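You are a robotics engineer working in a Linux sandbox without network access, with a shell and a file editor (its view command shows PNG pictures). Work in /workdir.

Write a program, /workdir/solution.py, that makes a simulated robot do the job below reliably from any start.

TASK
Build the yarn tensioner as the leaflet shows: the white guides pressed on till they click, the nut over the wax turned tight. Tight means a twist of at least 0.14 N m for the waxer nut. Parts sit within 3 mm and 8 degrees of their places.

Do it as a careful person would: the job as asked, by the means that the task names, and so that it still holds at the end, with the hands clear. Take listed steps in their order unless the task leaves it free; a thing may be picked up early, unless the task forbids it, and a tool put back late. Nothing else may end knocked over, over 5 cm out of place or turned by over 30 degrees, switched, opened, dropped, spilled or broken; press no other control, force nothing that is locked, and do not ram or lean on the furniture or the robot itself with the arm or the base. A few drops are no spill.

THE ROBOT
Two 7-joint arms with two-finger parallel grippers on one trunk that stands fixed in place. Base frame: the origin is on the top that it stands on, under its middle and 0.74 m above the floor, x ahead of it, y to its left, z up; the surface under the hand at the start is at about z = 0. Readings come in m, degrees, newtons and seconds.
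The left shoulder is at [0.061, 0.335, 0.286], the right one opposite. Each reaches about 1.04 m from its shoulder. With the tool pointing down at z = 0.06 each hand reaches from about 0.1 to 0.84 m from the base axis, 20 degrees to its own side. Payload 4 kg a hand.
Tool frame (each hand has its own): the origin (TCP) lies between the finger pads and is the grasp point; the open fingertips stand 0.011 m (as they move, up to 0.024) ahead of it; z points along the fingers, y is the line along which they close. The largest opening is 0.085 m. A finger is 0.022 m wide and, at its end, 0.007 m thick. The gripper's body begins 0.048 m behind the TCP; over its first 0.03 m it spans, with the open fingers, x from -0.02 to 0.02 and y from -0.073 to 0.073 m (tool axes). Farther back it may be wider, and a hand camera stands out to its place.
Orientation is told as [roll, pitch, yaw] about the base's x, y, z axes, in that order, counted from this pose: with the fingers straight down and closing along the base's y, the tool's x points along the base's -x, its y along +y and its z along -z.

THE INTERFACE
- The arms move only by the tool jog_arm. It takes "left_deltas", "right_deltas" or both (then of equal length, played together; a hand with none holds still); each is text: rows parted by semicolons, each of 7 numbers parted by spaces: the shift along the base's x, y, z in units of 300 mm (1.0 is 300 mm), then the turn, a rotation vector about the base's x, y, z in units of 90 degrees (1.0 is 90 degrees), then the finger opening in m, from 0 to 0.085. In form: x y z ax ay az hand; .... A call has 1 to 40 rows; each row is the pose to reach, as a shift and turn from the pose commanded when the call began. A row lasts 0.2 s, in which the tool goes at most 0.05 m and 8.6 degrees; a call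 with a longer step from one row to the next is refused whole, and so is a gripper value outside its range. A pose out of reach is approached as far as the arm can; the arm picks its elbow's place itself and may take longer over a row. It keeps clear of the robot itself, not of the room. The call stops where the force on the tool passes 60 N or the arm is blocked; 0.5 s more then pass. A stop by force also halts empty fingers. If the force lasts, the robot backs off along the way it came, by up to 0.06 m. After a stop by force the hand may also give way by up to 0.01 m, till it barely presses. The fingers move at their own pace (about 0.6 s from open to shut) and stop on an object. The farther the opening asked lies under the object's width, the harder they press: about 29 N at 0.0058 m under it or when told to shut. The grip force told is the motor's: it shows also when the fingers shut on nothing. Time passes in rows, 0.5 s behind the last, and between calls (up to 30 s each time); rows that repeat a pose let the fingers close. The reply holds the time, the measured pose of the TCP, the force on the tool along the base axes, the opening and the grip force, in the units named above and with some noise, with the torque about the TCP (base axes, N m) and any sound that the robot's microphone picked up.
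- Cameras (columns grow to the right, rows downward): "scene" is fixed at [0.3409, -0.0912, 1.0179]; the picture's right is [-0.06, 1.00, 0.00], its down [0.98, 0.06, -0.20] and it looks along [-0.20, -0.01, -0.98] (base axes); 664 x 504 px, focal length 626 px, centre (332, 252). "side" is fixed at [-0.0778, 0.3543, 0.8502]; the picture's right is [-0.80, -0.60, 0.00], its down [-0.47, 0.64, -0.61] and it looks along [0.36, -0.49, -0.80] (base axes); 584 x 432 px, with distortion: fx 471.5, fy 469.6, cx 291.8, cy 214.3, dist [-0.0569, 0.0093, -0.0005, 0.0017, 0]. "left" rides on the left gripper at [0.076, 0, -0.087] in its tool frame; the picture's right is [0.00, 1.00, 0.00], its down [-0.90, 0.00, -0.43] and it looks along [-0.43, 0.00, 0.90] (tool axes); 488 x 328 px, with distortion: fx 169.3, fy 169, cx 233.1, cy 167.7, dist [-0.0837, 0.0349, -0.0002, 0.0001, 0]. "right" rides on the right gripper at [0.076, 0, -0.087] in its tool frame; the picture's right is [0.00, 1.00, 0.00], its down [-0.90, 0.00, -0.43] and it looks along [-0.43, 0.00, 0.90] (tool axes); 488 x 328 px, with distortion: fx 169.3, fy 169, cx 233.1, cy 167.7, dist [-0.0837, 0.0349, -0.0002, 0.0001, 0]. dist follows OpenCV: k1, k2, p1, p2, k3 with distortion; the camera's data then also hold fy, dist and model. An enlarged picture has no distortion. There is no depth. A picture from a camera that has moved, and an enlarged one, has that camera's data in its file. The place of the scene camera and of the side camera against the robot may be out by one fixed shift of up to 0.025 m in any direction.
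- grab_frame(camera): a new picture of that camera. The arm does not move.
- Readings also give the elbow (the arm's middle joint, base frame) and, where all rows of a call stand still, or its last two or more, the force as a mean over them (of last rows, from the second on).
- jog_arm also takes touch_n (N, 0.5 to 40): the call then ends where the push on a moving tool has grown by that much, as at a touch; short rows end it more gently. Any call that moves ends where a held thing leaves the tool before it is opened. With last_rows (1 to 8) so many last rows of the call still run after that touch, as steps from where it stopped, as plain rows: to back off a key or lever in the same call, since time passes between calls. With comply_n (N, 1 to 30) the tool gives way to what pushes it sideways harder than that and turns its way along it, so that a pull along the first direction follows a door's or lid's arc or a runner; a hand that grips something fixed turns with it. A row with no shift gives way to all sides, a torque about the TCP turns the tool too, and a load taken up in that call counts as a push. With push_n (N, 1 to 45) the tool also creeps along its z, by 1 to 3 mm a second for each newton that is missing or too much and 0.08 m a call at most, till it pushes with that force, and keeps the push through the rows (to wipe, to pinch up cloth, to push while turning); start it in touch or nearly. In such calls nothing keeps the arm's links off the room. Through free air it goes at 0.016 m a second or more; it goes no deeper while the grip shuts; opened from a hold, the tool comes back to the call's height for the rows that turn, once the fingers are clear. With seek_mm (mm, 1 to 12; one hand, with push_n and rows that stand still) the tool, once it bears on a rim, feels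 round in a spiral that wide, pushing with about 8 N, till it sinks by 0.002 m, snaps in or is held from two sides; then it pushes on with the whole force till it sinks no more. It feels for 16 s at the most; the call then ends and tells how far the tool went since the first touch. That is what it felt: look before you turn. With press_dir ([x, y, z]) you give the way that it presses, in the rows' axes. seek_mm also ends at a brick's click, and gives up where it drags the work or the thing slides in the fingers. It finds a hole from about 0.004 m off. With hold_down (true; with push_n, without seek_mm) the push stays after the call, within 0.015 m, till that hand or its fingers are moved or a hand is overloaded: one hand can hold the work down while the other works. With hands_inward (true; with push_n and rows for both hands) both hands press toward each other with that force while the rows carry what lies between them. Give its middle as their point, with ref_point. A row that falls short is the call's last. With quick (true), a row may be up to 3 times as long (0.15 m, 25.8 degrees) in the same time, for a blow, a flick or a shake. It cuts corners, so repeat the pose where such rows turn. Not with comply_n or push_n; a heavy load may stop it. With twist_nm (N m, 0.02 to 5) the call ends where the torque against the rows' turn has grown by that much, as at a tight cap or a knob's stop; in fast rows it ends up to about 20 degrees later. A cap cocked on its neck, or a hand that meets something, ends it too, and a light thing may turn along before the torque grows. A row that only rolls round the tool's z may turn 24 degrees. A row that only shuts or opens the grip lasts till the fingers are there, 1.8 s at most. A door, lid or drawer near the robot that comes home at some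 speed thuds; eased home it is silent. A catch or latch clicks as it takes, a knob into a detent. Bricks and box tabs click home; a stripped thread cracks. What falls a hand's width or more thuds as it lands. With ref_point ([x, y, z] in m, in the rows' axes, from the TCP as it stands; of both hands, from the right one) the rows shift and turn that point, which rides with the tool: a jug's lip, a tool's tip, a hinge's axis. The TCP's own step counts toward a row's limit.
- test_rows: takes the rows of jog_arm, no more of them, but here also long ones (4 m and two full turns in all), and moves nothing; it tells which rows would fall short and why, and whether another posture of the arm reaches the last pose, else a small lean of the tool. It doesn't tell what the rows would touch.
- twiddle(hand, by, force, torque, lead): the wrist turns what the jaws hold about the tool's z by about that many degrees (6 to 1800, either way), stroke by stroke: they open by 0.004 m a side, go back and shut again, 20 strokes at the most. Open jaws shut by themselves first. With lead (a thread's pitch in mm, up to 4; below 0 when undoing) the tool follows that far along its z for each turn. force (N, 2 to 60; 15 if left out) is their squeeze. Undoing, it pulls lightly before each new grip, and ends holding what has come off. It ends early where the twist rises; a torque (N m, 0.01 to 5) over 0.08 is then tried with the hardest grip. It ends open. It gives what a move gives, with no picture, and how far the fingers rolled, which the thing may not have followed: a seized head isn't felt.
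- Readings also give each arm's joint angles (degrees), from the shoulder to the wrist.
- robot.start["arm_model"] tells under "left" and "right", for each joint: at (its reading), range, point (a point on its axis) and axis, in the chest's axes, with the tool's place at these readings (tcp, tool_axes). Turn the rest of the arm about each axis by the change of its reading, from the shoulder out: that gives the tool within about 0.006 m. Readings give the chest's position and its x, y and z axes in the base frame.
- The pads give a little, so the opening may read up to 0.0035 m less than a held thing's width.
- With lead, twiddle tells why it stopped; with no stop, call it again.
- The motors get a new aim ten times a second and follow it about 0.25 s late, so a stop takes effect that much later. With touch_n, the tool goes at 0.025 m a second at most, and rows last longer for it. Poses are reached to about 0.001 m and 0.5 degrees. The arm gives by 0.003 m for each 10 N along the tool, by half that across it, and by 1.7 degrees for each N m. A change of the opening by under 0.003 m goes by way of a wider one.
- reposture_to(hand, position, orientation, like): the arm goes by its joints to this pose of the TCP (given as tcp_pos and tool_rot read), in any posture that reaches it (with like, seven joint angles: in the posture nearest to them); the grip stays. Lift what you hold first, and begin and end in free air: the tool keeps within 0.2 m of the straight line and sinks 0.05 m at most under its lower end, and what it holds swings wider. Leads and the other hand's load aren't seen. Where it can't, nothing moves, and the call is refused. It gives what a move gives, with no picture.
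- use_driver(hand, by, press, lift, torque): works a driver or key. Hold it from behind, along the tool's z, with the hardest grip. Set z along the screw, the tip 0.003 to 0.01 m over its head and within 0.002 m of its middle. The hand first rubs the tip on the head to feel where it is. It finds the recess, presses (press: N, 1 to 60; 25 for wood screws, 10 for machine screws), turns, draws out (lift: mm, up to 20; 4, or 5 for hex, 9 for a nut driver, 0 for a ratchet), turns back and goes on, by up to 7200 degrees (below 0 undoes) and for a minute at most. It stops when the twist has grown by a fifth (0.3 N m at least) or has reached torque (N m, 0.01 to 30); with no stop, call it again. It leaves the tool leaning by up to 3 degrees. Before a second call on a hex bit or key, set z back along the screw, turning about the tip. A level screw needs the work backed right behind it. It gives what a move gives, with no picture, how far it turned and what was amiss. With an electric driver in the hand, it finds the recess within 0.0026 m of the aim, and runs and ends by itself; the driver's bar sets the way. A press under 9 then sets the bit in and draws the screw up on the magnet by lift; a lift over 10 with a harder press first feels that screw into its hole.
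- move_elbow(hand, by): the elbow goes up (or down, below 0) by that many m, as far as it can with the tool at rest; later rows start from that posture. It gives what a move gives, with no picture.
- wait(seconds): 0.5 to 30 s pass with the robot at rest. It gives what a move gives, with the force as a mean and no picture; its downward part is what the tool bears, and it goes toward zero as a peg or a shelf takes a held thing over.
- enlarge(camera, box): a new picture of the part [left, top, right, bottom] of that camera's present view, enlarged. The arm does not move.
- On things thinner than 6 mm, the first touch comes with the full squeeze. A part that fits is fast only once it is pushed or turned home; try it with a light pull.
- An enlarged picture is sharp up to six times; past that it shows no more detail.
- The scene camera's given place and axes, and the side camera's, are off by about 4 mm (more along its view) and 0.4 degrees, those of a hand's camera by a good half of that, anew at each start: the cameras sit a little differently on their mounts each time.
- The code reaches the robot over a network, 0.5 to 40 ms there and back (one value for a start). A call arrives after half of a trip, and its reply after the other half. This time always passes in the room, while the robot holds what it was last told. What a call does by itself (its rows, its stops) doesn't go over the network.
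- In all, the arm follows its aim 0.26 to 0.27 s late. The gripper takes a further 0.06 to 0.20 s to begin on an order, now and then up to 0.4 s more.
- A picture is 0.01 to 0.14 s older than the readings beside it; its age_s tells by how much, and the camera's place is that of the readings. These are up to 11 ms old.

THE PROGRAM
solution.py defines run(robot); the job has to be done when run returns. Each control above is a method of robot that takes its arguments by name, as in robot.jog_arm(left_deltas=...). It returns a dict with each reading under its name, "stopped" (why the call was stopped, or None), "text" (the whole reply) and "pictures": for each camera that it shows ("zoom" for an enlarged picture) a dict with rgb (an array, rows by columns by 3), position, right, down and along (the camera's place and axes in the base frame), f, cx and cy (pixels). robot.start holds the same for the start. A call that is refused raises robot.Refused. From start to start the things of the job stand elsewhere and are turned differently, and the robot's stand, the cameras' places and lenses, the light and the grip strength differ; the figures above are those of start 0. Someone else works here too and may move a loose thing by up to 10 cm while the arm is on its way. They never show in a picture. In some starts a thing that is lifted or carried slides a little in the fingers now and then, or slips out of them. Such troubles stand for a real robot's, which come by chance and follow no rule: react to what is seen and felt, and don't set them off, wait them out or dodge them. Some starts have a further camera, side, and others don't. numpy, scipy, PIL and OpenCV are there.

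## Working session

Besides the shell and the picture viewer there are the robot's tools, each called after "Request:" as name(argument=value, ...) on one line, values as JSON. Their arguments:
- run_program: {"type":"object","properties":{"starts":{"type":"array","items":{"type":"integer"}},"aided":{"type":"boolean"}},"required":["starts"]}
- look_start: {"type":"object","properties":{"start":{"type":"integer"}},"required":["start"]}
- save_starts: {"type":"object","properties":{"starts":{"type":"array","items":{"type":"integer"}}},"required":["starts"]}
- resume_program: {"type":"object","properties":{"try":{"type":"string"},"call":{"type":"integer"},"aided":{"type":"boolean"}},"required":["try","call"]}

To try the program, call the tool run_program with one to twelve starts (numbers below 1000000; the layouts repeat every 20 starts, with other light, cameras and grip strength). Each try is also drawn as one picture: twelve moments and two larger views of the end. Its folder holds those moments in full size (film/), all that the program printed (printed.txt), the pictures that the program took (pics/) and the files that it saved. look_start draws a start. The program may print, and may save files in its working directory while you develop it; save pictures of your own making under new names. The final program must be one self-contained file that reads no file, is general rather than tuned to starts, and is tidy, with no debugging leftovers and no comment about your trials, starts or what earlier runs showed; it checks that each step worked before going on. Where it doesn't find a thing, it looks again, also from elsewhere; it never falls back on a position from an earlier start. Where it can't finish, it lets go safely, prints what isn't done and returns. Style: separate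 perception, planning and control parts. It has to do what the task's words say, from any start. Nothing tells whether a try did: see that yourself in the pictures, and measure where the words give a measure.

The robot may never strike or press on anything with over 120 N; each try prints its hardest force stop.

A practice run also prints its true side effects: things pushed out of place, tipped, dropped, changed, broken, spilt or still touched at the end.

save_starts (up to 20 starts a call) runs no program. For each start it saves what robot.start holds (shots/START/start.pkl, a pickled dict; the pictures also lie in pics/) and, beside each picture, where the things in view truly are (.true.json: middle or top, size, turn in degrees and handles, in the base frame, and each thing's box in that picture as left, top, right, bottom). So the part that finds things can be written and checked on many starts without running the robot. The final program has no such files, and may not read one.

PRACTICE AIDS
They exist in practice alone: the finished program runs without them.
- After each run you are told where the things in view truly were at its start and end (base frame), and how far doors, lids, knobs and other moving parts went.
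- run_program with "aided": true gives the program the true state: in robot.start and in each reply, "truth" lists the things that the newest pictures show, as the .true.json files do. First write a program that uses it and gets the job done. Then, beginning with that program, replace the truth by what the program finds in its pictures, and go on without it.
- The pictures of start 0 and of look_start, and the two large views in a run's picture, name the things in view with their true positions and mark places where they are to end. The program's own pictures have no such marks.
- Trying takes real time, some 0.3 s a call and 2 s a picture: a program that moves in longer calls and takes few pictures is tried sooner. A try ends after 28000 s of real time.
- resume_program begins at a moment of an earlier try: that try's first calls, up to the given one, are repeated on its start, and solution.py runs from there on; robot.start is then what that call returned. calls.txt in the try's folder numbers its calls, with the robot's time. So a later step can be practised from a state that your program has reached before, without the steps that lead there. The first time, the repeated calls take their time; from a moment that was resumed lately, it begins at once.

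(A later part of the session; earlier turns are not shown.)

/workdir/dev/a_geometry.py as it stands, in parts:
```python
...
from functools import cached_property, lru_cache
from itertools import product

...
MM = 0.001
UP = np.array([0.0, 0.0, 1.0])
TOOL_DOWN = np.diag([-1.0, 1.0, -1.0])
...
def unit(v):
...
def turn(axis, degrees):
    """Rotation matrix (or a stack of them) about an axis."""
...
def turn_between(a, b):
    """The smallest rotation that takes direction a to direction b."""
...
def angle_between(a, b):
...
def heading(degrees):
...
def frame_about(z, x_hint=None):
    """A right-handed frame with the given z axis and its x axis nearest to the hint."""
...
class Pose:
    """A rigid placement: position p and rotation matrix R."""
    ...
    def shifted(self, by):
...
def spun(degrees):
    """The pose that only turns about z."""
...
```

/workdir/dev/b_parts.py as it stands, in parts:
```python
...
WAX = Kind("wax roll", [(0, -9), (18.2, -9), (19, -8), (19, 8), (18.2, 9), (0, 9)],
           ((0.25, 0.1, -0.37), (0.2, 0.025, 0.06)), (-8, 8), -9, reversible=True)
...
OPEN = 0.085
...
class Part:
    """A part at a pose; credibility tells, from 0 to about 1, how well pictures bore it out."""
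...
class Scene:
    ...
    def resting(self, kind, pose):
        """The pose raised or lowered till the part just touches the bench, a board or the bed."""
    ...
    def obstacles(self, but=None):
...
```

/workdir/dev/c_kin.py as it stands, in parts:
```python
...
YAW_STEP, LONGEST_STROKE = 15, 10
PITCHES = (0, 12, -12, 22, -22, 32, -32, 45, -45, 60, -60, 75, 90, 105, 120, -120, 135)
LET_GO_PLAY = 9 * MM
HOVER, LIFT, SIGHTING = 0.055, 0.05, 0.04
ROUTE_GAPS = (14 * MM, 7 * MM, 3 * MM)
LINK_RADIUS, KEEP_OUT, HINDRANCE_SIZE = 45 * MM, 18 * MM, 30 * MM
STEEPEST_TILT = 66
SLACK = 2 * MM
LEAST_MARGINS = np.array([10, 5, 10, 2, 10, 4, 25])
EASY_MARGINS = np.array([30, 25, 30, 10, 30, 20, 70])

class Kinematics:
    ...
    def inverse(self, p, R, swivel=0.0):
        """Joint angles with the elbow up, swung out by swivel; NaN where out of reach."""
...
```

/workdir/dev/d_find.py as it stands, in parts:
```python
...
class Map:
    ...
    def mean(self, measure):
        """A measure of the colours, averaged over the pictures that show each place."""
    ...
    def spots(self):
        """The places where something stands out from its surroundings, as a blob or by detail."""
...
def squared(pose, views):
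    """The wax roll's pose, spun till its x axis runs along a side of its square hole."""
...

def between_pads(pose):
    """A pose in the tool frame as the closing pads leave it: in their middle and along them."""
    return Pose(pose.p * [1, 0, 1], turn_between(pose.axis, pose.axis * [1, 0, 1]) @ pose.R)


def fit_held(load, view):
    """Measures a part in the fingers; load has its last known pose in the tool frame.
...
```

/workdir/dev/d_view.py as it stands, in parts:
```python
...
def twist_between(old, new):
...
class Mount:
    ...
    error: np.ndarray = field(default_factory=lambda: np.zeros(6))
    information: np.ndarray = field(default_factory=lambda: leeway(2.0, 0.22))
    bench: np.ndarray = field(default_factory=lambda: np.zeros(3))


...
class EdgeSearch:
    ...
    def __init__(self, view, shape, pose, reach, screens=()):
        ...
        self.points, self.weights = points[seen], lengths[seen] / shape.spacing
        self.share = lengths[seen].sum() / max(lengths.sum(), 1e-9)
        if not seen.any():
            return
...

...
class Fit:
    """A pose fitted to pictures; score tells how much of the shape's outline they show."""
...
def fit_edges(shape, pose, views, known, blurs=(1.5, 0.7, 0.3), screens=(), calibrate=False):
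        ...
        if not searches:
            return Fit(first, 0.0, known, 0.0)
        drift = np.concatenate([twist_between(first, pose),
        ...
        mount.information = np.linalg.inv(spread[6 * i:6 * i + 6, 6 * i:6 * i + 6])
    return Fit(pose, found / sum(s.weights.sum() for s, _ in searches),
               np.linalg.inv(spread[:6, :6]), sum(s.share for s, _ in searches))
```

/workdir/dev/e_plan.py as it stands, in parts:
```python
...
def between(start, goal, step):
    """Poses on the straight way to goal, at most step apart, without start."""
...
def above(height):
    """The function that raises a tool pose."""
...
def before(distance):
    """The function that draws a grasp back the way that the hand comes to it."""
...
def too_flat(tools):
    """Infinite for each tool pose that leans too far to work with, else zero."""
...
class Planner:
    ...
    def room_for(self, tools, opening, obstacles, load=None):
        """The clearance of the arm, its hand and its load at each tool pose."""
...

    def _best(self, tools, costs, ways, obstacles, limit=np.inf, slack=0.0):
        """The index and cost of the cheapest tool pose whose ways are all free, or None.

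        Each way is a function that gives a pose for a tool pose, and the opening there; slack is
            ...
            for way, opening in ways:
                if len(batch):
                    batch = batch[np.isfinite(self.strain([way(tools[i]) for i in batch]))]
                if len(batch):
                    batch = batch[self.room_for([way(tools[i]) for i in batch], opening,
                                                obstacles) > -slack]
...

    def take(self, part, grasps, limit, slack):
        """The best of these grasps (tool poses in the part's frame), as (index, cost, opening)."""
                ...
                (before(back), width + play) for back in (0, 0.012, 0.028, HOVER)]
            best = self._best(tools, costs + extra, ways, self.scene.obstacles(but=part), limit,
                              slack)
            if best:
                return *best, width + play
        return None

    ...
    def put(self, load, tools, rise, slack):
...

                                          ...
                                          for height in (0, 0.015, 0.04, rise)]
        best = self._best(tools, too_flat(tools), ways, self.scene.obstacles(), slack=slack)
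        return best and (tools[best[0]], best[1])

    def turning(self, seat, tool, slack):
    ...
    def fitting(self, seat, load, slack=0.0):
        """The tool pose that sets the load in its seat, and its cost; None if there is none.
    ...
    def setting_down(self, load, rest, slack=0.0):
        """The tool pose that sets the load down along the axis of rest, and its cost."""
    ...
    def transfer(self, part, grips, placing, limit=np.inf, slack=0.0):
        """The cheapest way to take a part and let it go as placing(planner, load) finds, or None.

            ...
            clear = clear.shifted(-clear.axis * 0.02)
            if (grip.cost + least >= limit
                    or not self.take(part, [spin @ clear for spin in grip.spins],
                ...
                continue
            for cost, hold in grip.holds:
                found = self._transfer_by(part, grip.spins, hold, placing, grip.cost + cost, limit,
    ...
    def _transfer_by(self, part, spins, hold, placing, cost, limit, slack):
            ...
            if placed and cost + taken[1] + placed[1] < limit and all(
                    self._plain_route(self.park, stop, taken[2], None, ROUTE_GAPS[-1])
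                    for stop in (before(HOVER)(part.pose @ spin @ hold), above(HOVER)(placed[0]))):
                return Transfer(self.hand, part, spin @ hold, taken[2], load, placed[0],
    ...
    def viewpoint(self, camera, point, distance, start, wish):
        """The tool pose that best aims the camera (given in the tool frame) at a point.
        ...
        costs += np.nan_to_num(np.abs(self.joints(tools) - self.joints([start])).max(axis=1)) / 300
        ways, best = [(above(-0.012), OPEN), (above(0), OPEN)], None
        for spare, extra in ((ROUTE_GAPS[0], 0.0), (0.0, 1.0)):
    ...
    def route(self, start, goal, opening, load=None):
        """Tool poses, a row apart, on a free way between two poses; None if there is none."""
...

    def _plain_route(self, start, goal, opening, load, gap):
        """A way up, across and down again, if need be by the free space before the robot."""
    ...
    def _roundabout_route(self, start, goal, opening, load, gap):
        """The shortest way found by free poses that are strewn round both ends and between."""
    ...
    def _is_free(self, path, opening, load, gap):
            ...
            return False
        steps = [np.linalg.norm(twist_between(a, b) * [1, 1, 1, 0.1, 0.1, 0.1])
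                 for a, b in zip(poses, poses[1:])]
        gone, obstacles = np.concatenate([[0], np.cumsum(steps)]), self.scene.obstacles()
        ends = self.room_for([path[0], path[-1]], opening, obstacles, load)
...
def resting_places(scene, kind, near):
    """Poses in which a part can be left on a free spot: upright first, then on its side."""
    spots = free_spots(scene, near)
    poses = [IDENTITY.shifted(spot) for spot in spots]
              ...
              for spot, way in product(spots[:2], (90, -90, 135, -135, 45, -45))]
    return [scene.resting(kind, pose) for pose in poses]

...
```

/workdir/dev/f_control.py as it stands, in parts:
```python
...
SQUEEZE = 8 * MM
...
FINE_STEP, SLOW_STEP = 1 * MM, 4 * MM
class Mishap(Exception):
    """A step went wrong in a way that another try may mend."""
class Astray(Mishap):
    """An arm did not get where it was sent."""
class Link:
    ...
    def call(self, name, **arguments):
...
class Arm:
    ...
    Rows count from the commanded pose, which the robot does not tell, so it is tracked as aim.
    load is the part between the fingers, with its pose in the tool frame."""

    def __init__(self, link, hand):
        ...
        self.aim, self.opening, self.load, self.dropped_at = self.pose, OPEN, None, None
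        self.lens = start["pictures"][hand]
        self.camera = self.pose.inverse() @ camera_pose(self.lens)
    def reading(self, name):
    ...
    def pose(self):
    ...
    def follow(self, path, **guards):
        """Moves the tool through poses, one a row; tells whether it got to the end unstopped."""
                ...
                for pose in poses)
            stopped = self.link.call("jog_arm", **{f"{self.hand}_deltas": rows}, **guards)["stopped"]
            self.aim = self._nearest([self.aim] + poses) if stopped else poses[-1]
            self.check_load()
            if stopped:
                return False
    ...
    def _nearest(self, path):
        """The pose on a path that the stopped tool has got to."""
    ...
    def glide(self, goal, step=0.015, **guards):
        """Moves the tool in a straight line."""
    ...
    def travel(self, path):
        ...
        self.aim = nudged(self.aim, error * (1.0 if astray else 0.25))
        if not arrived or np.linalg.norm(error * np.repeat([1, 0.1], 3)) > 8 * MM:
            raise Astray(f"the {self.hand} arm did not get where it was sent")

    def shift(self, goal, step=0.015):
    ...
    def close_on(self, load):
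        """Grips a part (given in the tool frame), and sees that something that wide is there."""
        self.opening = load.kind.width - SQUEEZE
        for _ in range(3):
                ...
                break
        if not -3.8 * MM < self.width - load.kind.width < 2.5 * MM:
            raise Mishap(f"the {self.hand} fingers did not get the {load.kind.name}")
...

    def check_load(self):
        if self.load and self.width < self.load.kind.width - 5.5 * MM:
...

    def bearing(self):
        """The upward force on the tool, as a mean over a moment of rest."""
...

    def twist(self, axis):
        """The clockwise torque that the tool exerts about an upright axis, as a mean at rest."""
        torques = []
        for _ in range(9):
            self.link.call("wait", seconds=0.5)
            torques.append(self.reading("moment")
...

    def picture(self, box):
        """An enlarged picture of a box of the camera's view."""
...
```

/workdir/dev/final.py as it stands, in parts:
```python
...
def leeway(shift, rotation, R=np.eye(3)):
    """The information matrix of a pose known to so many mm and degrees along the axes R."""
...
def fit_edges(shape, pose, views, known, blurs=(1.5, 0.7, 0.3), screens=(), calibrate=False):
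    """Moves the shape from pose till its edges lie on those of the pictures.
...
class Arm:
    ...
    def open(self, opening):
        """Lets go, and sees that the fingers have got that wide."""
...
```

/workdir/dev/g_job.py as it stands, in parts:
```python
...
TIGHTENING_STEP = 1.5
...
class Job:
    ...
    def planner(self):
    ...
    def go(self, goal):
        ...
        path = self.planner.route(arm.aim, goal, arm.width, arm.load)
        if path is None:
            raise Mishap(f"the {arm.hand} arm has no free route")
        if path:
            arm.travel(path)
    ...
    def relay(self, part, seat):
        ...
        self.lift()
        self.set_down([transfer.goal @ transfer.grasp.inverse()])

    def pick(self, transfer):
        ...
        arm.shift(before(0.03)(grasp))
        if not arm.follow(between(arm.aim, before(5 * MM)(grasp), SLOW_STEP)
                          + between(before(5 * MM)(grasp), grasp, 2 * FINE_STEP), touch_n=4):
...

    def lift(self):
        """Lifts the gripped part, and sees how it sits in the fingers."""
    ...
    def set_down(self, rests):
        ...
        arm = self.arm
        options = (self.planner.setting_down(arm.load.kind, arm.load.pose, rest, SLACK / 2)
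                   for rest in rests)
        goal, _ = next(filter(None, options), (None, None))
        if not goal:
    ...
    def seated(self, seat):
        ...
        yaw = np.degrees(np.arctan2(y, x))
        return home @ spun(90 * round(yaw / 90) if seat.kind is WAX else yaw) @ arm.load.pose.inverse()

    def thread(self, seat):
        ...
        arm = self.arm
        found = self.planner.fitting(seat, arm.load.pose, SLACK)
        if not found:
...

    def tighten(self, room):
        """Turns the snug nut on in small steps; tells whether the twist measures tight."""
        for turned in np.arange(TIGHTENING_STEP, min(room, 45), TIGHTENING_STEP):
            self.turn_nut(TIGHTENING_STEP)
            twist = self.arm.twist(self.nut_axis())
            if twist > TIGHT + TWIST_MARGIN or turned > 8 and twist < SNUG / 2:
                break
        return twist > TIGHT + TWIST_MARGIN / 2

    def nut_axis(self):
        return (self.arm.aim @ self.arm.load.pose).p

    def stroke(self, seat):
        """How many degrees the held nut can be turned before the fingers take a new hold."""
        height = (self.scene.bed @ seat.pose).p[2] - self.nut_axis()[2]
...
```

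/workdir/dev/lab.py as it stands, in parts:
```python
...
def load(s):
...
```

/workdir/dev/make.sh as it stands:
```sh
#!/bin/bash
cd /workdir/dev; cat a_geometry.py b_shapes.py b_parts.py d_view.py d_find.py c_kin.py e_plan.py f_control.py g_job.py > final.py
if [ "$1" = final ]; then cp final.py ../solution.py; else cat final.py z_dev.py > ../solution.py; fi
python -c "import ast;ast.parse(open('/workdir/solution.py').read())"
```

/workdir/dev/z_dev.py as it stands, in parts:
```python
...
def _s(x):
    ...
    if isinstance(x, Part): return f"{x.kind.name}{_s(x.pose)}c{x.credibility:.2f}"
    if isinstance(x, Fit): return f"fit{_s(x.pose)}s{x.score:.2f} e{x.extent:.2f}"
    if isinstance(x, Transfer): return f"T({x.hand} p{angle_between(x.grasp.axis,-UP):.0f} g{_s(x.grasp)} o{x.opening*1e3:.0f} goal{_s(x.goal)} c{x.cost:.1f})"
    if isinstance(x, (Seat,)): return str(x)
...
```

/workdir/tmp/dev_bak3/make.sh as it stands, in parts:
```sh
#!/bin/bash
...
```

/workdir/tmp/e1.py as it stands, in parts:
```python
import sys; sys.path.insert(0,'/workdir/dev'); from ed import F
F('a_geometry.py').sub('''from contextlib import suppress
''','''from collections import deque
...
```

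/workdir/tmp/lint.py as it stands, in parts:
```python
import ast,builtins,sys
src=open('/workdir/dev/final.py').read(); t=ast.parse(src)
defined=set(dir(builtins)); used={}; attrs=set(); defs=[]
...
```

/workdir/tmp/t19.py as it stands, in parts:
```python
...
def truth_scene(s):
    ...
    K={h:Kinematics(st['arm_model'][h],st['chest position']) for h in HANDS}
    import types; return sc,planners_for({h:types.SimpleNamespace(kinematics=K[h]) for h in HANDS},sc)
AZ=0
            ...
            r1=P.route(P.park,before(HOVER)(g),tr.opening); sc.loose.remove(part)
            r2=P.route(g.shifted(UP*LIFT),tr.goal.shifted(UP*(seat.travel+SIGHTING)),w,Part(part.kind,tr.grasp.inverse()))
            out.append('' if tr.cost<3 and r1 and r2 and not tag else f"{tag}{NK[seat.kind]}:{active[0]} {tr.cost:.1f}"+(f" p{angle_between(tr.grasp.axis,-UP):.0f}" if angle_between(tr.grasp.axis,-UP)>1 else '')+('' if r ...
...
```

```bash
cd /workdir; cat > tmp/e2.py <<'E'
import sys; sys.path.insert(0,'/workdir/dev'); from ed import F
F('c_kin.py').sub('''PITCHES = (0, 12, -12, 22, -22, 32, -32, 45, -45, 60, -60, 75, 90, 105, 120, -120, 135)
''','''PITCHES = (0, 12, -12, 22, -22, 32, -32, 45, -45, 60, -60, 75, 90, 105, 120, -120, 135, -135,
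           158, -158, 180)
''')
f=F('e_plan.py')
f.sub('''    """Poses in which a part can be left on a free spot: upright first, then on its side."""
''','''    """Poses in which a part can be left on a free spot: upright, on its side or upside down."""
''').sub('''    return [scene.resting(kind, pose) for pose in poses]''','''    poses += [Pose(spot, TOOL_DOWN) for spot in spots[:2] if not kind.reversible]
    return [scene.resting(kind, pose) for pose in poses]''')
f=F('f_control.py')
f.sub('''    load is the part between the fingers, with its pose in the tool frame."""''','''    load is the part between the fingers, with its pose in the tool frame. hindrances are the last
    few poses that the tool was sent to in vain."""''')
f.sub('''        self.lens = start''','''        self.hindrances = deque(maxlen=4)
        self.lens = start''')
f.sub('''            stopped = self.link.call("jog_arm", **{f"{self.hand}_deltas": rows}, **guards)["stopped"]
            self.aim = self._nearest([self.aim] + poses) if stopped else poses[-1]
            self.check_load()
''','''            reply = self.link.call("jog_arm", **{f"{self.hand}_deltas": rows}, **guards)
            stopped = reply["stopped"] or ""
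            self.aim = self._nearest([self.aim] + poses) if stopped else poses[-1]
            if self.load and ("left the tool" in stopped or self.width < self.load.span - 5.5 * MM):
                name, self.load, self.dropped_at = self.load.kind.name, None, self.pose.p
                raise Mishap(f"the {name} has left the {self.hand} fingers")
''')
f.between('''    def check_load''','''    def bearing''','')
f.sub('''            raise Astray(f"the {self.hand} arm did not get where it was sent")
''','''            self.give_up(path)

    def give_up(self, path):
        """Notes where on a path the tool got no farther."""
        self.aim = self.pose
        gaps = [np.linalg.norm(twist_between(pose, self.aim) * LEVER) for pose in path]
        ahead = path[min(np.argmin(gaps) + 1, len(path) - 1)]
        self.hindrances.append(between(self.aim, ahead, 0.02)[0])
        raise Astray(f"the {self.hand} arm did not get where it was sent")
''')
f.sub('''np.linalg.norm(error * np.repeat([1, 0.1], 3)) > 8 * MM''','''np.linalg.norm(error * LEVER) > 8 * MM''')
f.sub('''        self.opening = load.kind.width - SQUEEZE''','''        self.opening = load.span - SQUEEZE''').sub('''self.width - load.kind.width <''','''self.width - load.span <''')
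f.between('''    def twist(self''','''    def picture''','''    def twist(self, axis):
        """The clockwise torque that the tool was last read to exert about an upright axis."""
        return (self.reading("moment") + np.cross(self.pose.p - axis, self.reading("ft_force")))[2]

''')
F('e_plan.py').sub('''        steps = [np.linalg.norm(twist_between(a, b) * [1, 1, 1, 0.1, 0.1, 0.1])
                 for a, b in zip(poses, poses[1:])]
''','''        steps = [np.linalg.norm(twist_between(a, b) * LEVER) for a, b in zip(poses, poses[1:])]
''')
F('c_kin.py').sub('''STEEPEST_TILT = 66
''','''LEVER = np.repeat([1, 0.1], 3)  # weighs a shift against a turn
STEEPEST_TILT = 66
''')
f=F('d_find.py')
f.sub('''    return Pose(pose.p * [1, 0, 1], turn_between(pose.axis, pose.axis * [1, 0, 1]) @ pose.R)
''','''    pose = load.pose
    axis = pose.axis * ([0, 1, 0] if load.endwise else [1, 0, 1])
    return Part(load.kind, Pose(pose.p * [1, 0, 1], turn_between(pose.axis, axis) @ pose.R))
''').sub('''def between_pads(pose):
    """A pose in the tool frame''','''def between_pads(load):
    """A part in the tool frame''')
f=F('g_job.py')
f.sub('''SLACK = 2 * MM
SNUG, TIGHT, TWIST_MARGIN = 0.07, 0.14, 0.05  # N m
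''','''SNUG, TIGHT, TWIST_NOISE = 0.07, 0.14, 0.03  # N m
''')
f.sub('''        if path is None:
''','''        if path is None:
            arm.hindrances.append(goal)
''')
f.sub('''        self.set_down([transfer.goal @ transfer.grasp.inverse()])''','''        self.set_down([transfer.goal @ transfer.load.pose])''')
f.between('''        if not arm.follow(between(arm.aim, before(5''','''    def lift''','''        near = before(5 * MM)(grasp)
        path = between(arm.aim, near, SLOW_STEP) + between(near, grasp, 2 * FINE_STEP)
        touched = not arm.follow(path, touch_n=4)
        if np.linalg.norm(arm.pose.p - grasp.p) > 3 * MM:
            if touched:
                raise Mishap("the fingers met something on their way down")
            arm.give_up(path)
        if touched:
            arm.glide(before(1 * MM)(arm.aim))
        arm.close_on(between_pads(Part(part.kind, arm.pose.inverse() @ grasp @ transfer.load.pose)))

''')
f.sub('''        options = (self.planner.setting_down(arm.load.kind, arm.load.pose, rest, SLACK / 2)
                   for rest in rests)
''','''        options = (self.planner.setting_down(arm.load, rest, SLACK / 2) for rest in rests)
''')
f.sub('''self.planner.fitting(seat, arm.load.pose, SLACK)''','''self.planner.fitting(seat, arm.load, SLACK)''')
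f.between('''    def tighten''','''    def nut_axis''','''    def tighten(self, room):
        """Turns the snug nut on in small steps, till the twist reads tight beyond its noise."""
        twists = []
        for _ in np.arange(TIGHTENING_STEP, min(room, 45), TIGHTENING_STEP):
            self.turn_nut(TIGHTENING_STEP)
            twists.append(self.arm.twist(self.nut_axis()))
            if any(np.mean(twists[-count:]) > TIGHT + 4 * TWIST_NOISE / np.sqrt(count)
                   for count in range(3, len(twists) + 1)):
                return True
            if len(twists) > 6 and np.mean(twists[-5:]) < SNUG / 2:
                break
        return False

''')
f.sub('''        return home @ spun(90 * round(yaw / 90) if seat.kind is WAX else yaw) @ arm.load.pose.inverse()
''','''        yaw = 90 * round(yaw / 90) if seat.kind is WAX else yaw
        return home @ spun(yaw) @ arm.load.pose.inverse()
''')
F('z_dev.py').sub("f\"T({x.hand} p{angle_between(x.grasp.axis,-UP):.0f}","f\"T({x.hand} p{angle_between(x.load.pose.inverse().axis,-UP):.0f}{' END' if x.load.endwise else ''}").sub(" e{x.extent:.2f}","")
f=F('d_view.py')
f.sub('''        self.share = lengths[seen].sum() / max(lengths.sum(), 1e-9)
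''','').sub('''    information: np.ndarray
    extent: float
''','').sub("Fit(first, 0.0, known, 0.0)","Fit(first, 0.0)").sub('''    return Fit(pose, found / sum(s.weights.sum() for s, _ in searches),
               np.linalg.inv(spread[:6, :6]), sum(s.share for s, _ in searches))''','''    return Fit(pose, found / sum(s.weights.sum() for s, _ in searches))''')
E
python tmp/e2.py; grep -n "\.information" dev/[b-g]_*.py; cd dev; ./make.sh; cd ..; python tmp/lint.py
sed -i 's/types.SimpleNamespace(kinematics=K\[h\])/types.SimpleNamespace(kinematics=K[h],hindrances=[])/; s/Part(part.kind,tr.grasp.inverse())/tr.load/' tmp/t19.py; export OMP_NUM_THREADS=1; (python tmp/t19.py 0 1 2 3 4 5 6 7 8 9 > tmp/o1.txt 2>&1 &  python tmp/t19.py 10 11 12 13 14 15 16 17 18 19 > tmp/o2.txt 2>&1; wait); cat tmp/o1.txt tmp/o2.txt | grep -v lying
```

```text
dev/d_view.py:136:    prior = block_diag(known, *(mount.information for mount in mounts))
dev/d_view.py:160:        mount.information = np.linalg.inv(spread[6 * i:6 * i + 6, 6 * i:6 * i + 6])
dev/g_job.py:153:            known = mount.error, mount.information
dev/g_job.py:157:            mount.error, mount.information = known
undefined {}
unused []
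long [1426, 1966, 2191]
0 39 RELAYguide:r 5.4 p75 25s | disc:r 4.7 p12 | nut:r 3.7 p12
1 18 guide:r 3.0 p32
2 47 RELAYguide:r 4.5 p60 26s | disc:l 4.7 p22 | blue:r 6.0 p120 7s | cover:r 3.7 p12
3 16 guide:l 3.1 p12 | nut:r 5.2 p22
4 25 red:l 5.2 p12 13s | nut:r 3.3
5 18 wax:l 3.2 p12
6 58 disc:l 4.5 p12 | red:l 3.2 7s | wax:r 3.2 p22 25s | cover:r 4.6 p22 | nut:l 4.4 14s
7 30 disc:l 4.8 p12 | red:l 3.1 6s | blue:r 3.3 p12 12s | wax:r 3.6 p22 | cover:r 4.8 p22 | nut:r 4.9 p22
8 22 disc:r 4.2 p12 | red:r 4.2 p12 12s | nut:r 3.7 p12
9 32 RELAYguide:r 4.6 p75 16s | disc:r 3.3 | wax:l 3.4 p12 | nut:r 3.7 p12 6s
10 35 guide:r 3.3 p32 | disc:l 4.4 p12 | cup:r 5.3 p22 | red:r 3.9 p12 13s | wax:r 4.9 p32 7s
11 16 guide:l 3.6 p22 | disc:l 4.0 p12 | cover:l 6.3 p32 | nut:l 3.3
12 14 disc:r 5.3 p22 | cup:l 4.5 p12
13 30 guide:r 3.0 p22 | disc:l 3.5 | cover:r 4.5 p22 | nut:r 5.2 p22
14 27 cover:r 4.1 p12 | nut:r 5.4 p32 10s
15 18 disc:r 3.3 | disc:l 4.6 p12 | nut:r 3.6
16 122 guide:r 4.1 p45 70s | red:l 4.0 p12 14s | nut:l 5.4 p22
17 75 RELAYguide:r 7.3 p75 38s | cup:r 3.2 | cup:l 4.8 p32 | nut:l 4.0 9s
18 40 RELAYguide:r 5.7 p75 23s
19 18 disc:l 3.1
```

```bash
cd /workdir; cat > tmp/t42.py <<'E'
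exec(open('tmp/t19.py').read().split("AZ=0")[0]); AZ=0
cam=Pose(np.array([.076,0,-.087]),np.column_stack([[0,1,0],unit([-.9,0,-.43]),unit([-.43,0,.9])]))
rng=np.random.default_rng(int(sys.argv[1]))
for s in map(int,sys.argv[1:]):
    sc,pl=truth_scene(s); n=plain=none=0; ts=[]; ln=[]
    for h,P in pl.items():
        at=P.park
        for k in range(25):
            pt=sc.loose[rng.integers(len(sc.loose))].pose.p if k%2 else np.array([rng.uniform(0,.5),rng.uniform(-.55,.55),0])
            side=unit(heading(rng.uniform(0,360))+UP*rng.choice([1,2]))
            f=P.viewpoint(cam,pt,rng.choice([.2,.33]),at,lambda w:angle_between(w,side)/10)
            if not f: continue
            for goal in (f[0],)+((P.park,) if k%3==0 else ()):
                n+=1; t=time.time()
                if all(P._plain_route(at,goal,OPEN,None,g) is None for g in ROUTE_GAPS):
                    plain+=1; t=time.time(); r=P.route(at,goal,OPEN); ts.append(round(time.time()-t)); ln.append(r and len(r))
                    if r is None: none+=1; print('   NONE',h,at.p,at.axis,goal.p,goal.axis,P.room_for([at,goal],OPEN,sc.obstacles())*1e3); continue
                at=goal
    print(s,'routes',n,'plain failed',plain,'none',none,ts,ln,flush=True)
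E
export OMP_NUM_THREADS=1; (python tmp/t42.py 15 16 18 10 > tmp/o1.txt 2>&1 &  python tmp/t42.py 17 11 2 6 > tmp/o2.txt 2>&1; wait); cat tmp/o1.txt tmp/o2.txt | grep -v lying
```

```text
Still running in the background as job /tmp/bash_jobs.1000/a17520845e93 (pid 5509).
```

```bash
cd /workdir; cat tmp/o1.txt tmp/o2.txt | grep -v lying; ls -la tmp/held*; ps aux | grep python | head
```

```text
   NONE left [0.25 0.09 0.19] [ 0.2   0.17 -0.97] [-0.04  0.28  0.08] [ 0.47  0.17 -0.87] [30. 30.]
15 routes 65 plain failed 1 none 1 [25] [None]
   NONE left [0.11 0.52 0.44] [ 0.  0. -1.] [-0.02  0.17  0.09] [ 0.47  0.17 -0.87] [30. 30.]
   NONE left [0.28 0.2  0.19] [-0.04  0.25 -0.97] [-0.01  0.16  0.09] [ 0.38  0.32 -0.87] [30.   16.93]
   NONE left [0.14 0.02 0.09] [-0.47 -0.17 -0.87] [-0.04 -0.25  0.19] [ 0.77  0.   -0.64] [30. 30.]
   NONE left [ 0.41 -0.08  0.09] [ 0.24 -0.09 -0.97] [-0.06 -0.22  0.09] [ 0.77  0.   -0.64] [26.59 30.  ]
   NONE right [ 0.43 -0.14  0.09] [ 0.5   0.   -0.87] [0.05 0.19 0.15] [ 0.94  0.   -0.34] [20.63  3.01]
   NONE right [ 0.03 -0.21  0.08] [ 0.38 -0.32 -0.87] [-0.07  0.26  0.04] [ 0.88  0.32 -0.34] [20.81 26.22]
   NONE right [ 0.03 -0.21  0.08] [ 0.38 -0.32 -0.87] [0.44 0.26 0.1 ] [ 0.24 -0.09 -0.97] [20.81 21.98]
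   NONE right [ 0.03 -0.21  0.08] [ 0.38 -0.32 -0.87] [ 0.2  -0.47  0.44] [ 0.  0. -1.] [20.81 30.  ]
   NONE right [ 0.03 -0.21  0.08] [ 0.38 -0.32 -0.87] [0.4  0.13 0.21] [ 0.  0. -1.] [20.81 30.  ]
   NONE right [ 0.03 -0.21  0.08] [ 0.38 -0.32 -0.87] [0.2  0.09 0.1 ] [ 0.  0. -1.] [20.81 30.  ]
   NONE right [ 0.03 -0.21  0.08] [ 0.38 -0.32 -0.87] [0.38 0.19 0.21] [ 0.  0. -1.] [20.81 30.  ]
   NONE right [ 0.03 -0.21  0.08] [ 0.38 -0.32 -0.87] [ 0.2  -0.47  0.44] [ 0.  0. -1.] [20.81 30.  ]
16 routes 68 plain failed 18 none 12 [26, 25, 31, 23, 28, 14, 5, 7, 31, 25, 27, 23, 21, 24, 26, 17, 3, 10] [None, None, None, None, None, 44, 28, 55, None, None, None, None, None, None, None, 21, 35, 62]
   NONE right [ 0.27 -0.25  0.2 ] [ 0.04 -0.25 -0.97] [-0.01 -0.42  0.08] [ 0.47  0.17 -0.87] [30.   16.84]
   NONE right [ 0.23 -0.43  0.44] [ 0.  0. -1.] [-0.08  0.11  0.15] [ 0.38  0.32 -0.87] [30.   17.12]
18 routes 68 plain failed 4 none 2 [3, 3, 34, 29] [28, 54, None, None]
   NONE right [0.31 0.44 0.07] [-0.38  0.66 -0.64] [-0.06  0.16  0.07] [ 0.77  0.   -0.64] [30. 30.]
   NONE right [0.31 0.16 0.11] [ 0.  0. -1.] [-0.09  0.43  0.19] [ 0.59  0.49 -0.64] [30.   21.14]
17 routes 68 plain failed 2 none 2 [36, 26] [None, None]
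-rw-r--r-- 1 agent agent 4883965 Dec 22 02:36 tmp/held_011_start20.pkl
-rw-r--r-- 1 agent agent 5703225 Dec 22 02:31 tmp/held_011_start22.pkl
-rw-r--r-- 1 agent agent 4010267 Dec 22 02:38 tmp/held_011_start27.pkl
-rw-r--r-- 1 agent agent 5879789 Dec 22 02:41 tmp/held_011_start29.pkl
-rw-r--r-- 1 agent agent 4316856 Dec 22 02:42 tmp/held_011_start31.pkl
-rw-r--r-- 1 agent agent  903389 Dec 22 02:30 tmp/held_011_start36.pkl
-rw-r--r-- 1 agent agent 4867044 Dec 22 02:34 tmp/held_011_start37.pkl
-rw-r--r-- 1 agent agent 3970412 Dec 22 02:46 tmp/held_011_start38.pkl
agent     5533  0.0  0.0   4320  2632 ?        S    03:07   0:00 grep python
```

```bash
cd /workdir; pkill -f t42.py; cat > tmp/e3.py <<'E'
import sys; sys.path.insert(0,'/workdir/dev'); from ed import F
f=F('e_plan.py')
f.sub('''    def _best(self, tools, costs, ways, obstacles, limit=np.inf, slack=0.0):
        """The index and cost of the cheapest tool pose whose ways are all free, or None.
''','''    def _ranked(self, tools, costs, ways, obstacles, limit=np.inf, slack=0.0):
        """Yields the index and cost of each tool pose whose ways are all free, cheapest first.
''').sub('''            if len(batch):
                return batch[0], costs[batch[0]]
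        return None
''','''            yield from zip(batch, costs[batch])
''').sub('''            best = self._best(tools, costs + extra, ways, self.scene.obstacles(but=part), limit,
                              slack)
            if best:
                return *best, width + play
''','''            for index, cost in self._ranked(tools, costs + extra, ways,
                                            self.scene.obstacles(but=part), limit, slack):
                return index, cost, width + play
''').sub('''        best = self._best(tools, too_flat(tools), ways, self.scene.obstacles(), slack=slack)
        return best and (tools[best[0]], best[1])
''','''        ranked = self._ranked(tools, too_flat(tools), ways, self.scene.obstacles(), slack=slack)
        return next(((tools[index], cost) for index, cost in ranked), None)
''')
f.between('''        ways, best = [(above(-0.012)''','''    def _plain_route''','''        costs += [20 * max(0.12 - tool.p[0], 0) for tool in tools]
        ways, best = [(above(-0.012), OPEN), (above(0), OPEN)], None
        for spare, extra in ((ROUTE_GAPS[0], 0.0), (0.0, 1.0)):
            ranked = self._ranked(tools, costs + extra, ways, self.scene.obstacles(),
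                                  best[1] if best else np.inf, -spare)
            best = next(((tools[index], cost) for index, cost in islice(ranked, 12)
                         if self._leads_to(tools[index], OPEN)), best)
        return best

    def _leads_to(self, tool, opening):
        """Whether a plain route joins a pose to the parking place, and so to all such poses."""
        return self._plain_route(self.park, tool, opening, None, ROUTE_GAPS[-1]) is not None

    def route(self, start, goal, opening, load=None):
        """Tool poses, a row apart, on a free way between two poses; None if there is none."""
        def plain(a, b):
            paths = (self._plain_route(a, b, opening, load, gap) for gap in ROUTE_GAPS)
            return next((path for path in paths if path is not None), None)

        if (direct := plain(start, goal)) is not None:
            return direct
        if (out := plain(start, self.park)) and (back := plain(self.park, goal)):
            return out + back
        return self._roundabout_route(start, goal, opening, load, ROUTE_GAPS[-1])

''')
f.sub('''                    self._plain_route(self.park, stop, taken[2], None, ROUTE_GAPS[-1])
''','''                    self._leads_to(stop, taken[2])
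''')
F('a_geometry.py').sub('import product','import islice, product')
E
python tmp/e3.py; sed -i 's/range(25)/range(16)/' tmp/t42.py; export OMP_NUM_THREADS=1; (timeout 550 python tmp/t42.py 16 15  > tmp/o1.txt 2>&1 &  timeout 550 python tmp/t42.py 17 18 > tmp/o2.txt 2>&1; wait); cat tmp/o1.txt tmp/o2.txt | grep -v lying
```

```text
16 routes 44 plain failed 2 none 0 [3, 4] [57, 85]
15 routes 42 plain failed 0 none 0 [] []
17 routes 44 plain failed 0 none 0 [] []
18 routes 43 plain failed 0 none 0 [] []
```

```bash
cd /workdir; cat > tmp/t43.py <<'E'
exec(open('tmp/t39.py').read().split("if __name__")[0])
def desc(a,b):
    tw=twist_between(a,b); return f"d{(tw[:3]*1e3).round(1)} r{np.degrees(np.cross(a.axis,b.axis)).round(1)}"
for e in held_items():
    v=e['view']; k=e['k']; prior=Pose(*e['prior']); res=Pose(*e['res']); out=[]
    pose=v.tool@prior
    for y in (0,-1.3,1.3):
        st=pose.shifted(v.tool.R[:,1]*y*MM)
        known=leeway((.7,.8,1.4),(.5,2,.5),frame_about(st.axis,np.cross(v.tool.R[:,1],st.axis)))
        f=fit_edges(k.shape,st,[v],known,(1.2,.6,.3)); out.append((f.score,v.tool.inverse()@f.pose))
    s,b=max(out,key=lambda o:o[0])
    print(e['run'],e['call'],NK[k].ljust(5),f"p{angle_between(prior.inverse().axis,-UP):3.0f} old {e['cred']:.2f} y{res.p[1]*1e3:4.1f} {desc(prior,res):42s} new",' '.join(f'{o[0]:.2f}' for o in out),f"y{b.p[1]*1e3:4.1f}",desc(prior,b))
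E
python tmp/t43.py > tmp/o1.txt; wc -l tmp/o1.txt; awk '{o=0; for(i=1;i<=NF;i++) if($i=="old") o=$(i+1); if(o<0.58) print}' tmp/o1.txt
```

```text
193 tmp/o1.txt
20 465 nut   p  0 old 0.40 y-0.1 d[-3.8  1.   5. ] r[ 0.1 -3.5  0. ]        new 0.76 0.76 0.76 y 1.4 d[ 0.1  2.6 -0.2] r[ 0.2  0.3 -0. ]
22 86 guide p  1 old 0.40 y 1.6 d[-6.5  0.3  2.9] r[  0.1 -18.4   0. ]     new 0.73 0.73 0.42 y-1.2 d[ 0.3 -2.5 -0.5] r[0.1 0.4 0. ]
22 138 guide p 60 old 0.41 y 0.8 d[-0.6 -0.3 -2.8] r[  0.4 -34.8  -0.1]     new 0.75 0.75 0.76 y-1.5 d[ 1.  -2.5 -0. ] r[ 0.  -0.3 -0. ]
29 85 guide p  1 old 0.40 y 0.9 d[5.4 0.2 6.3] r[-0.1 20.4  0.1]           new 0.60 0.61 0.30 y-1.5 d[-0.1 -2.3  0. ] r[ 0.3 -0.   0. ]
29 278 guide p  0 old 0.55 y-0.1 d[-0.1 -0.1 -0.9] r[-0.1 -0.2 -0. ]        new 0.55 0.56 0.56 y-0.1 d[-0.1 -0.1 -0.9] r[-0.1 -0.2 -0. ]
29 389 guide p 45 old 0.46 y-0.6 d[-0.1 -0.6  0.5] r[0.3 3.2 0.3]           new 0.69 0.68 0.68 y-2.0 d[ 0.4 -2.  -0.4] r[-0.4  2.6 -0.4]
31 81 guide p  0 old 0.49 y-0.5 d[-0.4 -0.5  0.7] r[ 0.3 -0.6  0. ]        new 0.58 0.59 0.54 y-1.2 d[ 0.3 -1.2 -0.8] r[-0.2 -0.2 -0. ]
36 85 guide p  1 old 0.40 y-0.1 d[ 4.1 -0.6  8.6] r[ 0.4 25.7 -0. ]        new 0.70 0.71 0.36 y-1.8 d[-0.7 -2.3 -0.7] r[-0.4 -0.1 -0. ]
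37 90 guide p 60 old 0.29 y 1.4 d[-1.3 -0.2 -3. ] r[ -0.1 -32.8   0.1]     new 0.71 0.71 0.17 y-2.1 d[ 0.  -3.6  0.1] r[ 0.1 -1.4  0.2]
37 179 guide p 12 old 0.46 y-0.6 d[ 0.1 -0.6  0. ] r[-0.  -2.4  0. ]        new 0.67 0.71 0.66 y-2.1 d[ 0.  -2.1  0.5] r[-0.1 -2.3  0. ]
```

```bash
cd /workdir; cat > tmp/e4.py <<'E'
import sys; sys.path.insert(0,'/workdir/dev'); from ed import F
f=F('d_find.py')
f.between('''def fit_held''','''def find_on_post''','''def fit_held(load, view):
    """Measures a part in the fingers; load has its last known pose in the tool frame.

    The pads let it float a little sideways. If it is not found so, it is looked for as having
    slid or swung between them."""
    kind, pose, (ahead, sideways, _) = load.kind, view.tool @ load.pose, view.tool.R.T

    def fit_from(start, slide, swing):
        axes = frame_about(view.tool.axis if load.endwise else start.axis, sideways)
        known = leeway((1.0, slide, 2 * slide), (swing, 0.5, 0.5), axes)
        return fit_edges(kind.shape, start, [view], known, (1.2, 0.6, 0.3))

    best = max((fit_from(pose.shifted(sideways * (y - load.pose.p[1])), 0.7, 2.0)
                for y in (-1.6 * MM, 0.0, 1.6 * MM)), key=lambda fit: fit.score)
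    if best.score < 0.53:
        fits = [fit_from(Pose(best.pose.p + ahead * across * MM - UP * down * MM,
                              turn(sideways, swing) @ pose.R), 2.0, 8.0)
                for across, down, swing in product((-4, 0, 4), (-3, 2, 7), (-15, 0, 15))]
        best = max([best] + [fit for fit in fits if fit.score > max(best.score + 0.08, 0.45)],
                   key=lambda fit: fit.score)
    pose = squared(best.pose, [view]) if kind is WAX else best.pose
    return Part(kind, view.tool.inverse() @ pose, best.score)


''')
E
python tmp/e4.py; cat > tmp/t43.py <<'E'
exec(open('tmp/t39.py').read().split("if __name__")[0])
def desc(a,b):
    tw=twist_between(a,b); return f"d{(tw[:3]*1e3).round(1)} r{np.degrees(np.cross(a.axis,b.axis)).round(1)}"
cs=[]
for e in held_items():
    v=e['view']; k=e['k']; prior=Pose(*e['prior']); res=Pose(*e['res'])
    r=fit_held(Part(k,prior),v); cs.append((r.credibility,r.pose.p[1]*1e3))
    d=r.pose.p-prior.p
    if r.credibility<.58 or np.hypot(d[0],d[2])>.0018 or angle_between(r.pose.axis,prior.axis)>2.5 or np.linalg.norm(r.pose.p-res.p)>.0006:
      print(e['run'],e['call'],NK[k].ljust(5),f"p{angle_between(prior.inverse().axis,-UP):3.0f} old {e['cred']:.2f} {desc(prior,res):42s} new {r.credibility:.2f} y{r.pose.p[1]*1e3:4.1f}",desc(prior,r.pose))
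print(np.percentile(cs,[0,5,25,50,75,95,100],axis=0).T)
E
python tmp/t43.py
```

```text
20 465 nut   p  0 old 0.40 d[-3.8  1.   5. ] r[ 0.1 -3.5  0. ]        new 0.77 y 1.4 d[ 0.1  2.6 -0.3] r[ 0.1  0.4 -0. ]
20 471 nut   p  3 old 0.76 d[ 4.   1.7 -5.1] r[0.4 3.9 0. ]           new 0.71 y 1.6 d[ 2.3  1.7 -3.2] r[0.1 1.8 0. ]
22 82 guide p  0 old 0.68 d[0.1 1.2 0.4] r[-0.1 -0.5 -0. ]           new 0.72 y 1.7 d[ 0.6  1.7 -0.4] r[ 0.4 -0.3  0. ]
22 86 guide p  1 old 0.40 d[-6.5  0.3  2.9] r[  0.1 -18.4   0. ]     new 0.73 y-1.2 d[ 0.4 -2.5 -0.7] r[ 0.   0.4 -0. ]
22 138 guide p 60 old 0.41 d[-0.6 -0.3 -2.8] r[  0.4 -34.8  -0.1]     new 0.75 y-1.5 d[ 1.  -2.5 -0. ] r[ 0.  -0.3  0. ]
22 218 guide p 75 old 0.61 d[-6.3 -0.4 -5.7] r[-0.  30.3 -0. ]        new 0.60 y-0.3 d[ 5.5 -0.3 -8. ] r[-0.   5.3 -0.1]
22 248 guide p 45 old 0.72 d[ 0.  -0.2  0.3] r[ 0.2 -2.8 -0.2]        new 0.72 y-0.2 d[ 0.  -0.2  0.3] r[ 0.2 -2.8 -0.2]
22 254 guide p 42 old 0.77 d[-0.3  0.4 -0.2] r[-0.2 -3.4  0.1]        new 0.77 y 0.2 d[-0.3  0.4 -0.2] r[-0.1 -3.4  0.1]
22 329 disc  p  0 old 0.76 d[-0.1 -0.1 -0.3] r[-0.  -2.6 -0. ]        new 0.76 y-0.1 d[-0.2 -0.1 -0.3] r[-0.  -2.7 -0. ]
22 598 wax   p  0 old 0.68 d[ 0.8 -2.   2.3] r[-0.3  0.1  0. ]        new 0.68 y-0.8 d[ 0.9 -2.2  2.2] r[-0.   0.2  0. ]
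27 84 guide p  1 old 0.65 d[ 0.5 -0.7  1.4] r[0.2 0.7 0. ]           new 0.68 y 0.2 d[ 1.2 -0.9  0.1] r[-0.1  0.7 -0. ]
27 118 guide p 12 old 0.59 d[ 1.2 -1.4 -1. ] r[0.2 0.1 0. ]           new 0.66 y-0.3 d[ 0.6 -1.6 -0.1] r[0.  0.6 0. ]
27 202 cup   p  1 old 0.72 d[ 1.6 -0.6  1.5] r[-0.2 -1.2  0. ]        new 0.73 y-0.3 d[ 1.7 -0.7  1.4] r[-0.3 -1.1  0. ]
27 315 wax   p 12 old 0.70 d[-0.2 -0.5  2. ] r[0.1 0.7 0. ]           new 0.70 y-0.6 d[-0.2 -0.6  2. ] r[0.1 0.6 0. ]
29 85 guide p  1 old 0.40 d[5.4 0.2 6.3] r[-0.1 20.4  0.1]           new 0.64 y-1.9 d[-0.3 -2.6  0.3] r[-0.4  0.3 -0. ]
29 158 guide p 45 old 0.74 d[ 0.7 -0.4 -0.4] r[0.  3.7 0. ]           new 0.76 y-0.5 d[ 0.7 -0.5 -0.4] r[0.1 3.6 0.1]
29 278 guide p  0 old 0.55 d[-0.1 -0.1 -0.9] r[-0.1 -0.2 -0. ]        new 0.57 y-0.2 d[-0.  -0.2 -1. ] r[-0.2 -0.2 -0. ]
29 389 guide p 45 old 0.46 d[-0.1 -0.6  0.5] r[0.3 3.2 0.3]           new 0.69 y-2.0 d[ 0.4 -2.  -0.5] r[-0.4  2.6 -0.4]
31 81 guide p  0 old 0.49 d[-0.4 -0.5  0.7] r[ 0.3 -0.6  0. ]        new 0.59 y-1.2 d[ 0.3 -1.2 -0.8] r[-0.3 -0.2 -0. ]
31 85 guide p  1 old 0.62 d[-0.   0.2 -2. ] r[-0.3  0.6 -0. ]        new 0.62 y-0.3 d[-0.   0.2 -2.1] r[-0.3  0.6 -0. ]
31 233 guide p 45 old 0.65 d[-2.2  0.1  3.7] r[-0.1 -5.4  0.1]        new 0.65 y 0.1 d[-2.2  0.1  3.7] r[-0.1 -4.1  0.1]
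31 275 disc  p 12 old 0.68 d[1.  0.1 1.5] r[ 0.   0.5 -0. ]           new 0.68 y 0.1 d[1.  0.1 1.6] r[ 0.   0.4 -0. ]
31 337 cup   p  1 old 0.65 d[-1.7 -0.6 -1.1] r[-0.   0.6 -0. ]        new 0.66 y-0.3 d[-1.7 -0.7 -1.1] r[-0.2  0.5 -0. ]
31 449 wax   p  0 old 0.67 d[2.1 0.4 1.1] r[ 0.2  0.  -0. ]           new 0.67 y 0.1 d[2.1 0.5 1.1] r[ 0.1  0.  -0. ]
36 85 guide p  1 old 0.40 d[ 4.1 -0.6  8.6] r[ 0.4 25.7 -0. ]        new 0.71 y-1.8 d[-0.7 -2.4 -0.7] r[-0.4 -0.1 -0. ]
37 90 guide p 60 old 0.29 d[-1.3 -0.2 -3. ] r[ -0.1 -32.8   0.1]     new 0.72 y-2.1 d[-0.  -3.6  0.2] r[ 0.1 -1.5  0.2]
37 128 guide p  0 old 0.60 d[2.3 0.4 2.6] r[-0.   1.2  0. ]           new 0.61 y 0.3 d[2.4 0.6 2.5] r[0.1 1.1 0. ]
37 179 guide p 12 old 0.46 d[ 0.1 -0.6  0. ] r[-0.  -2.4  0. ]        new 0.71 y-2.2 d[ 0.  -2.2  0.5] r[-0.1 -2.3  0. ]
37 247 disc  p  0 old 0.72 d[-2.6  0.4 -1. ] r[ 0.1  0.7 -0. ]        new 0.72 y 0.3 d[-2.6  0.4 -1. ] r[ 0.1  0.7 -0. ]
37 325 cup   p 22 old 0.74 d[ 0.4 -0.   1.8] r[-0.  -1.2  0. ]        new 0.74 y-0.0 d[ 0.4 -0.   1.8] r[-0.  -1.2  0. ]
37 385 red   p  1 old 0.68 d[-4.4 -1.1  0.3] r[-0.2  1.2  0. ]        new 0.69 y-0.7 d[-4.2 -1.2 -0. ] r[-0.1  1.4  0. ]
37 412 blue  p  1 old 0.68 d[-1.6  1.5 -1. ] r[ 0.6 -0.3 -0. ]        new 0.68 y-0.2 d[-1.7  1.6 -0.9] r[ 0.3 -0.3 -0. ]
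37 464 wax   p  0 old 0.65 d[1.8 0.3 0.4] r[ 0.1 -0.2  0. ]           new 0.66 y-1.4 d[1.8 0.4 0.4] r[ 0.  -0.2  0. ]
37 492 cover p  0 old 0.69 d[ 2.8 -0.1  1.3] r[ 0.1 -0.7 -0. ]        new 0.69 y 0.1 d[ 2.8 -0.1  1.3] r[ 0.1 -0.7 -0. ]
37 521 nut   p  1 old 0.71 d[ 1.9  2.1 -0.1] r[0.7 0.5 0. ]           new 0.72 y 0.5 d[1.3 2.3 0.6] r[ 0.2 -0.2  0. ]
38 116 guide p 29 old 0.68 d[-2.   0.1 -1.2] r[ 0.1 -1.5 -0.1]        new 0.68 y 0.8 d[-2.   0.1 -1.2] r[ 0.1 -1.4 -0.1]
[[ 0.57  0.64  0.69  0.72  0.75  0.78  0.81]
 [-2.16 -1.83 -0.54 -0.14  0.24  1.5   1.78]]
```

```bash
cd /workdir/dev; ./make.sh; cd ..; python tmp/lint.py; for n in $(python tmp/lint.py | tail -1 | tr -d 'long[],'); do sed -n ${n}p dev/final.py; done; grep -n "check_load\|TWIST_MARGIN\|\.grasp\.inverse\|kind.width" dev/[fg]_*.py; cat tmp/resume.txt
```

```text
undefined {}
unused []
long [1425, 1976, 2201]
                    or part.kind is not WAX and not placing(self, Part(part.kind, clear.inverse()))):
                views = self.look_round(self.scene.bed.p + UP * 0.02, 0.24, (1.7, 3.5), 3, 30, [hand])
            home = home.shifted(np.cross(home.R[:, 1], UP) * across * MM + home.R[:, 1] * along * MM)
dev/g_job.py:270:            part.pose = Pose(part.pose.p, (transfer.goal @ transfer.grasp.inverse()).R)
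dev/g_job.py:472:        arm.open(nut.kind.width + LET_GO_PLAY)
009_start1 381
```

```bash
cd /workdir; cat > tmp/e5.py <<'E'
import sys; sys.path.insert(0,'/workdir/dev'); from ed import F
F('e_plan.py').between('''            if (grip.cost + least >= limit''','''            for cost, hold in grip.holds''','''            spare = limit - grip.cost - least
            if spare <= 0 or not self.take(part, [s @ clear for s in grip.spins], spare, slack):
                continue
            if part.kind is not WAX and not placing(self, Part(part.kind, clear.inverse())):
                continue
''')
F('g_job.py').sub('''                views = self.look_round(self.scene.bed.p + UP * 0.02, 0.24, (1.7, 3.5), 3, 30, [hand])
''','''                middle = self.scene.bed.p + UP * 0.02
                views = self.look_round(middle, 0.24, (1.7, 3.5), 3, 30, [hand])
''').sub('''            home = home.shifted(np.cross(home.R[:, 1], UP) * across * MM + home.R[:, 1] * along * MM)
''','''            home = home.shifted((np.cross(home.R[:, 1], UP) * across + home.R[:, 1] * along) * MM)
''')
E
python tmp/e5.py; cd dev; ./make.sh; cd ..; python tmp/lint.py
```

```text
undefined {}
unused []
long []
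```

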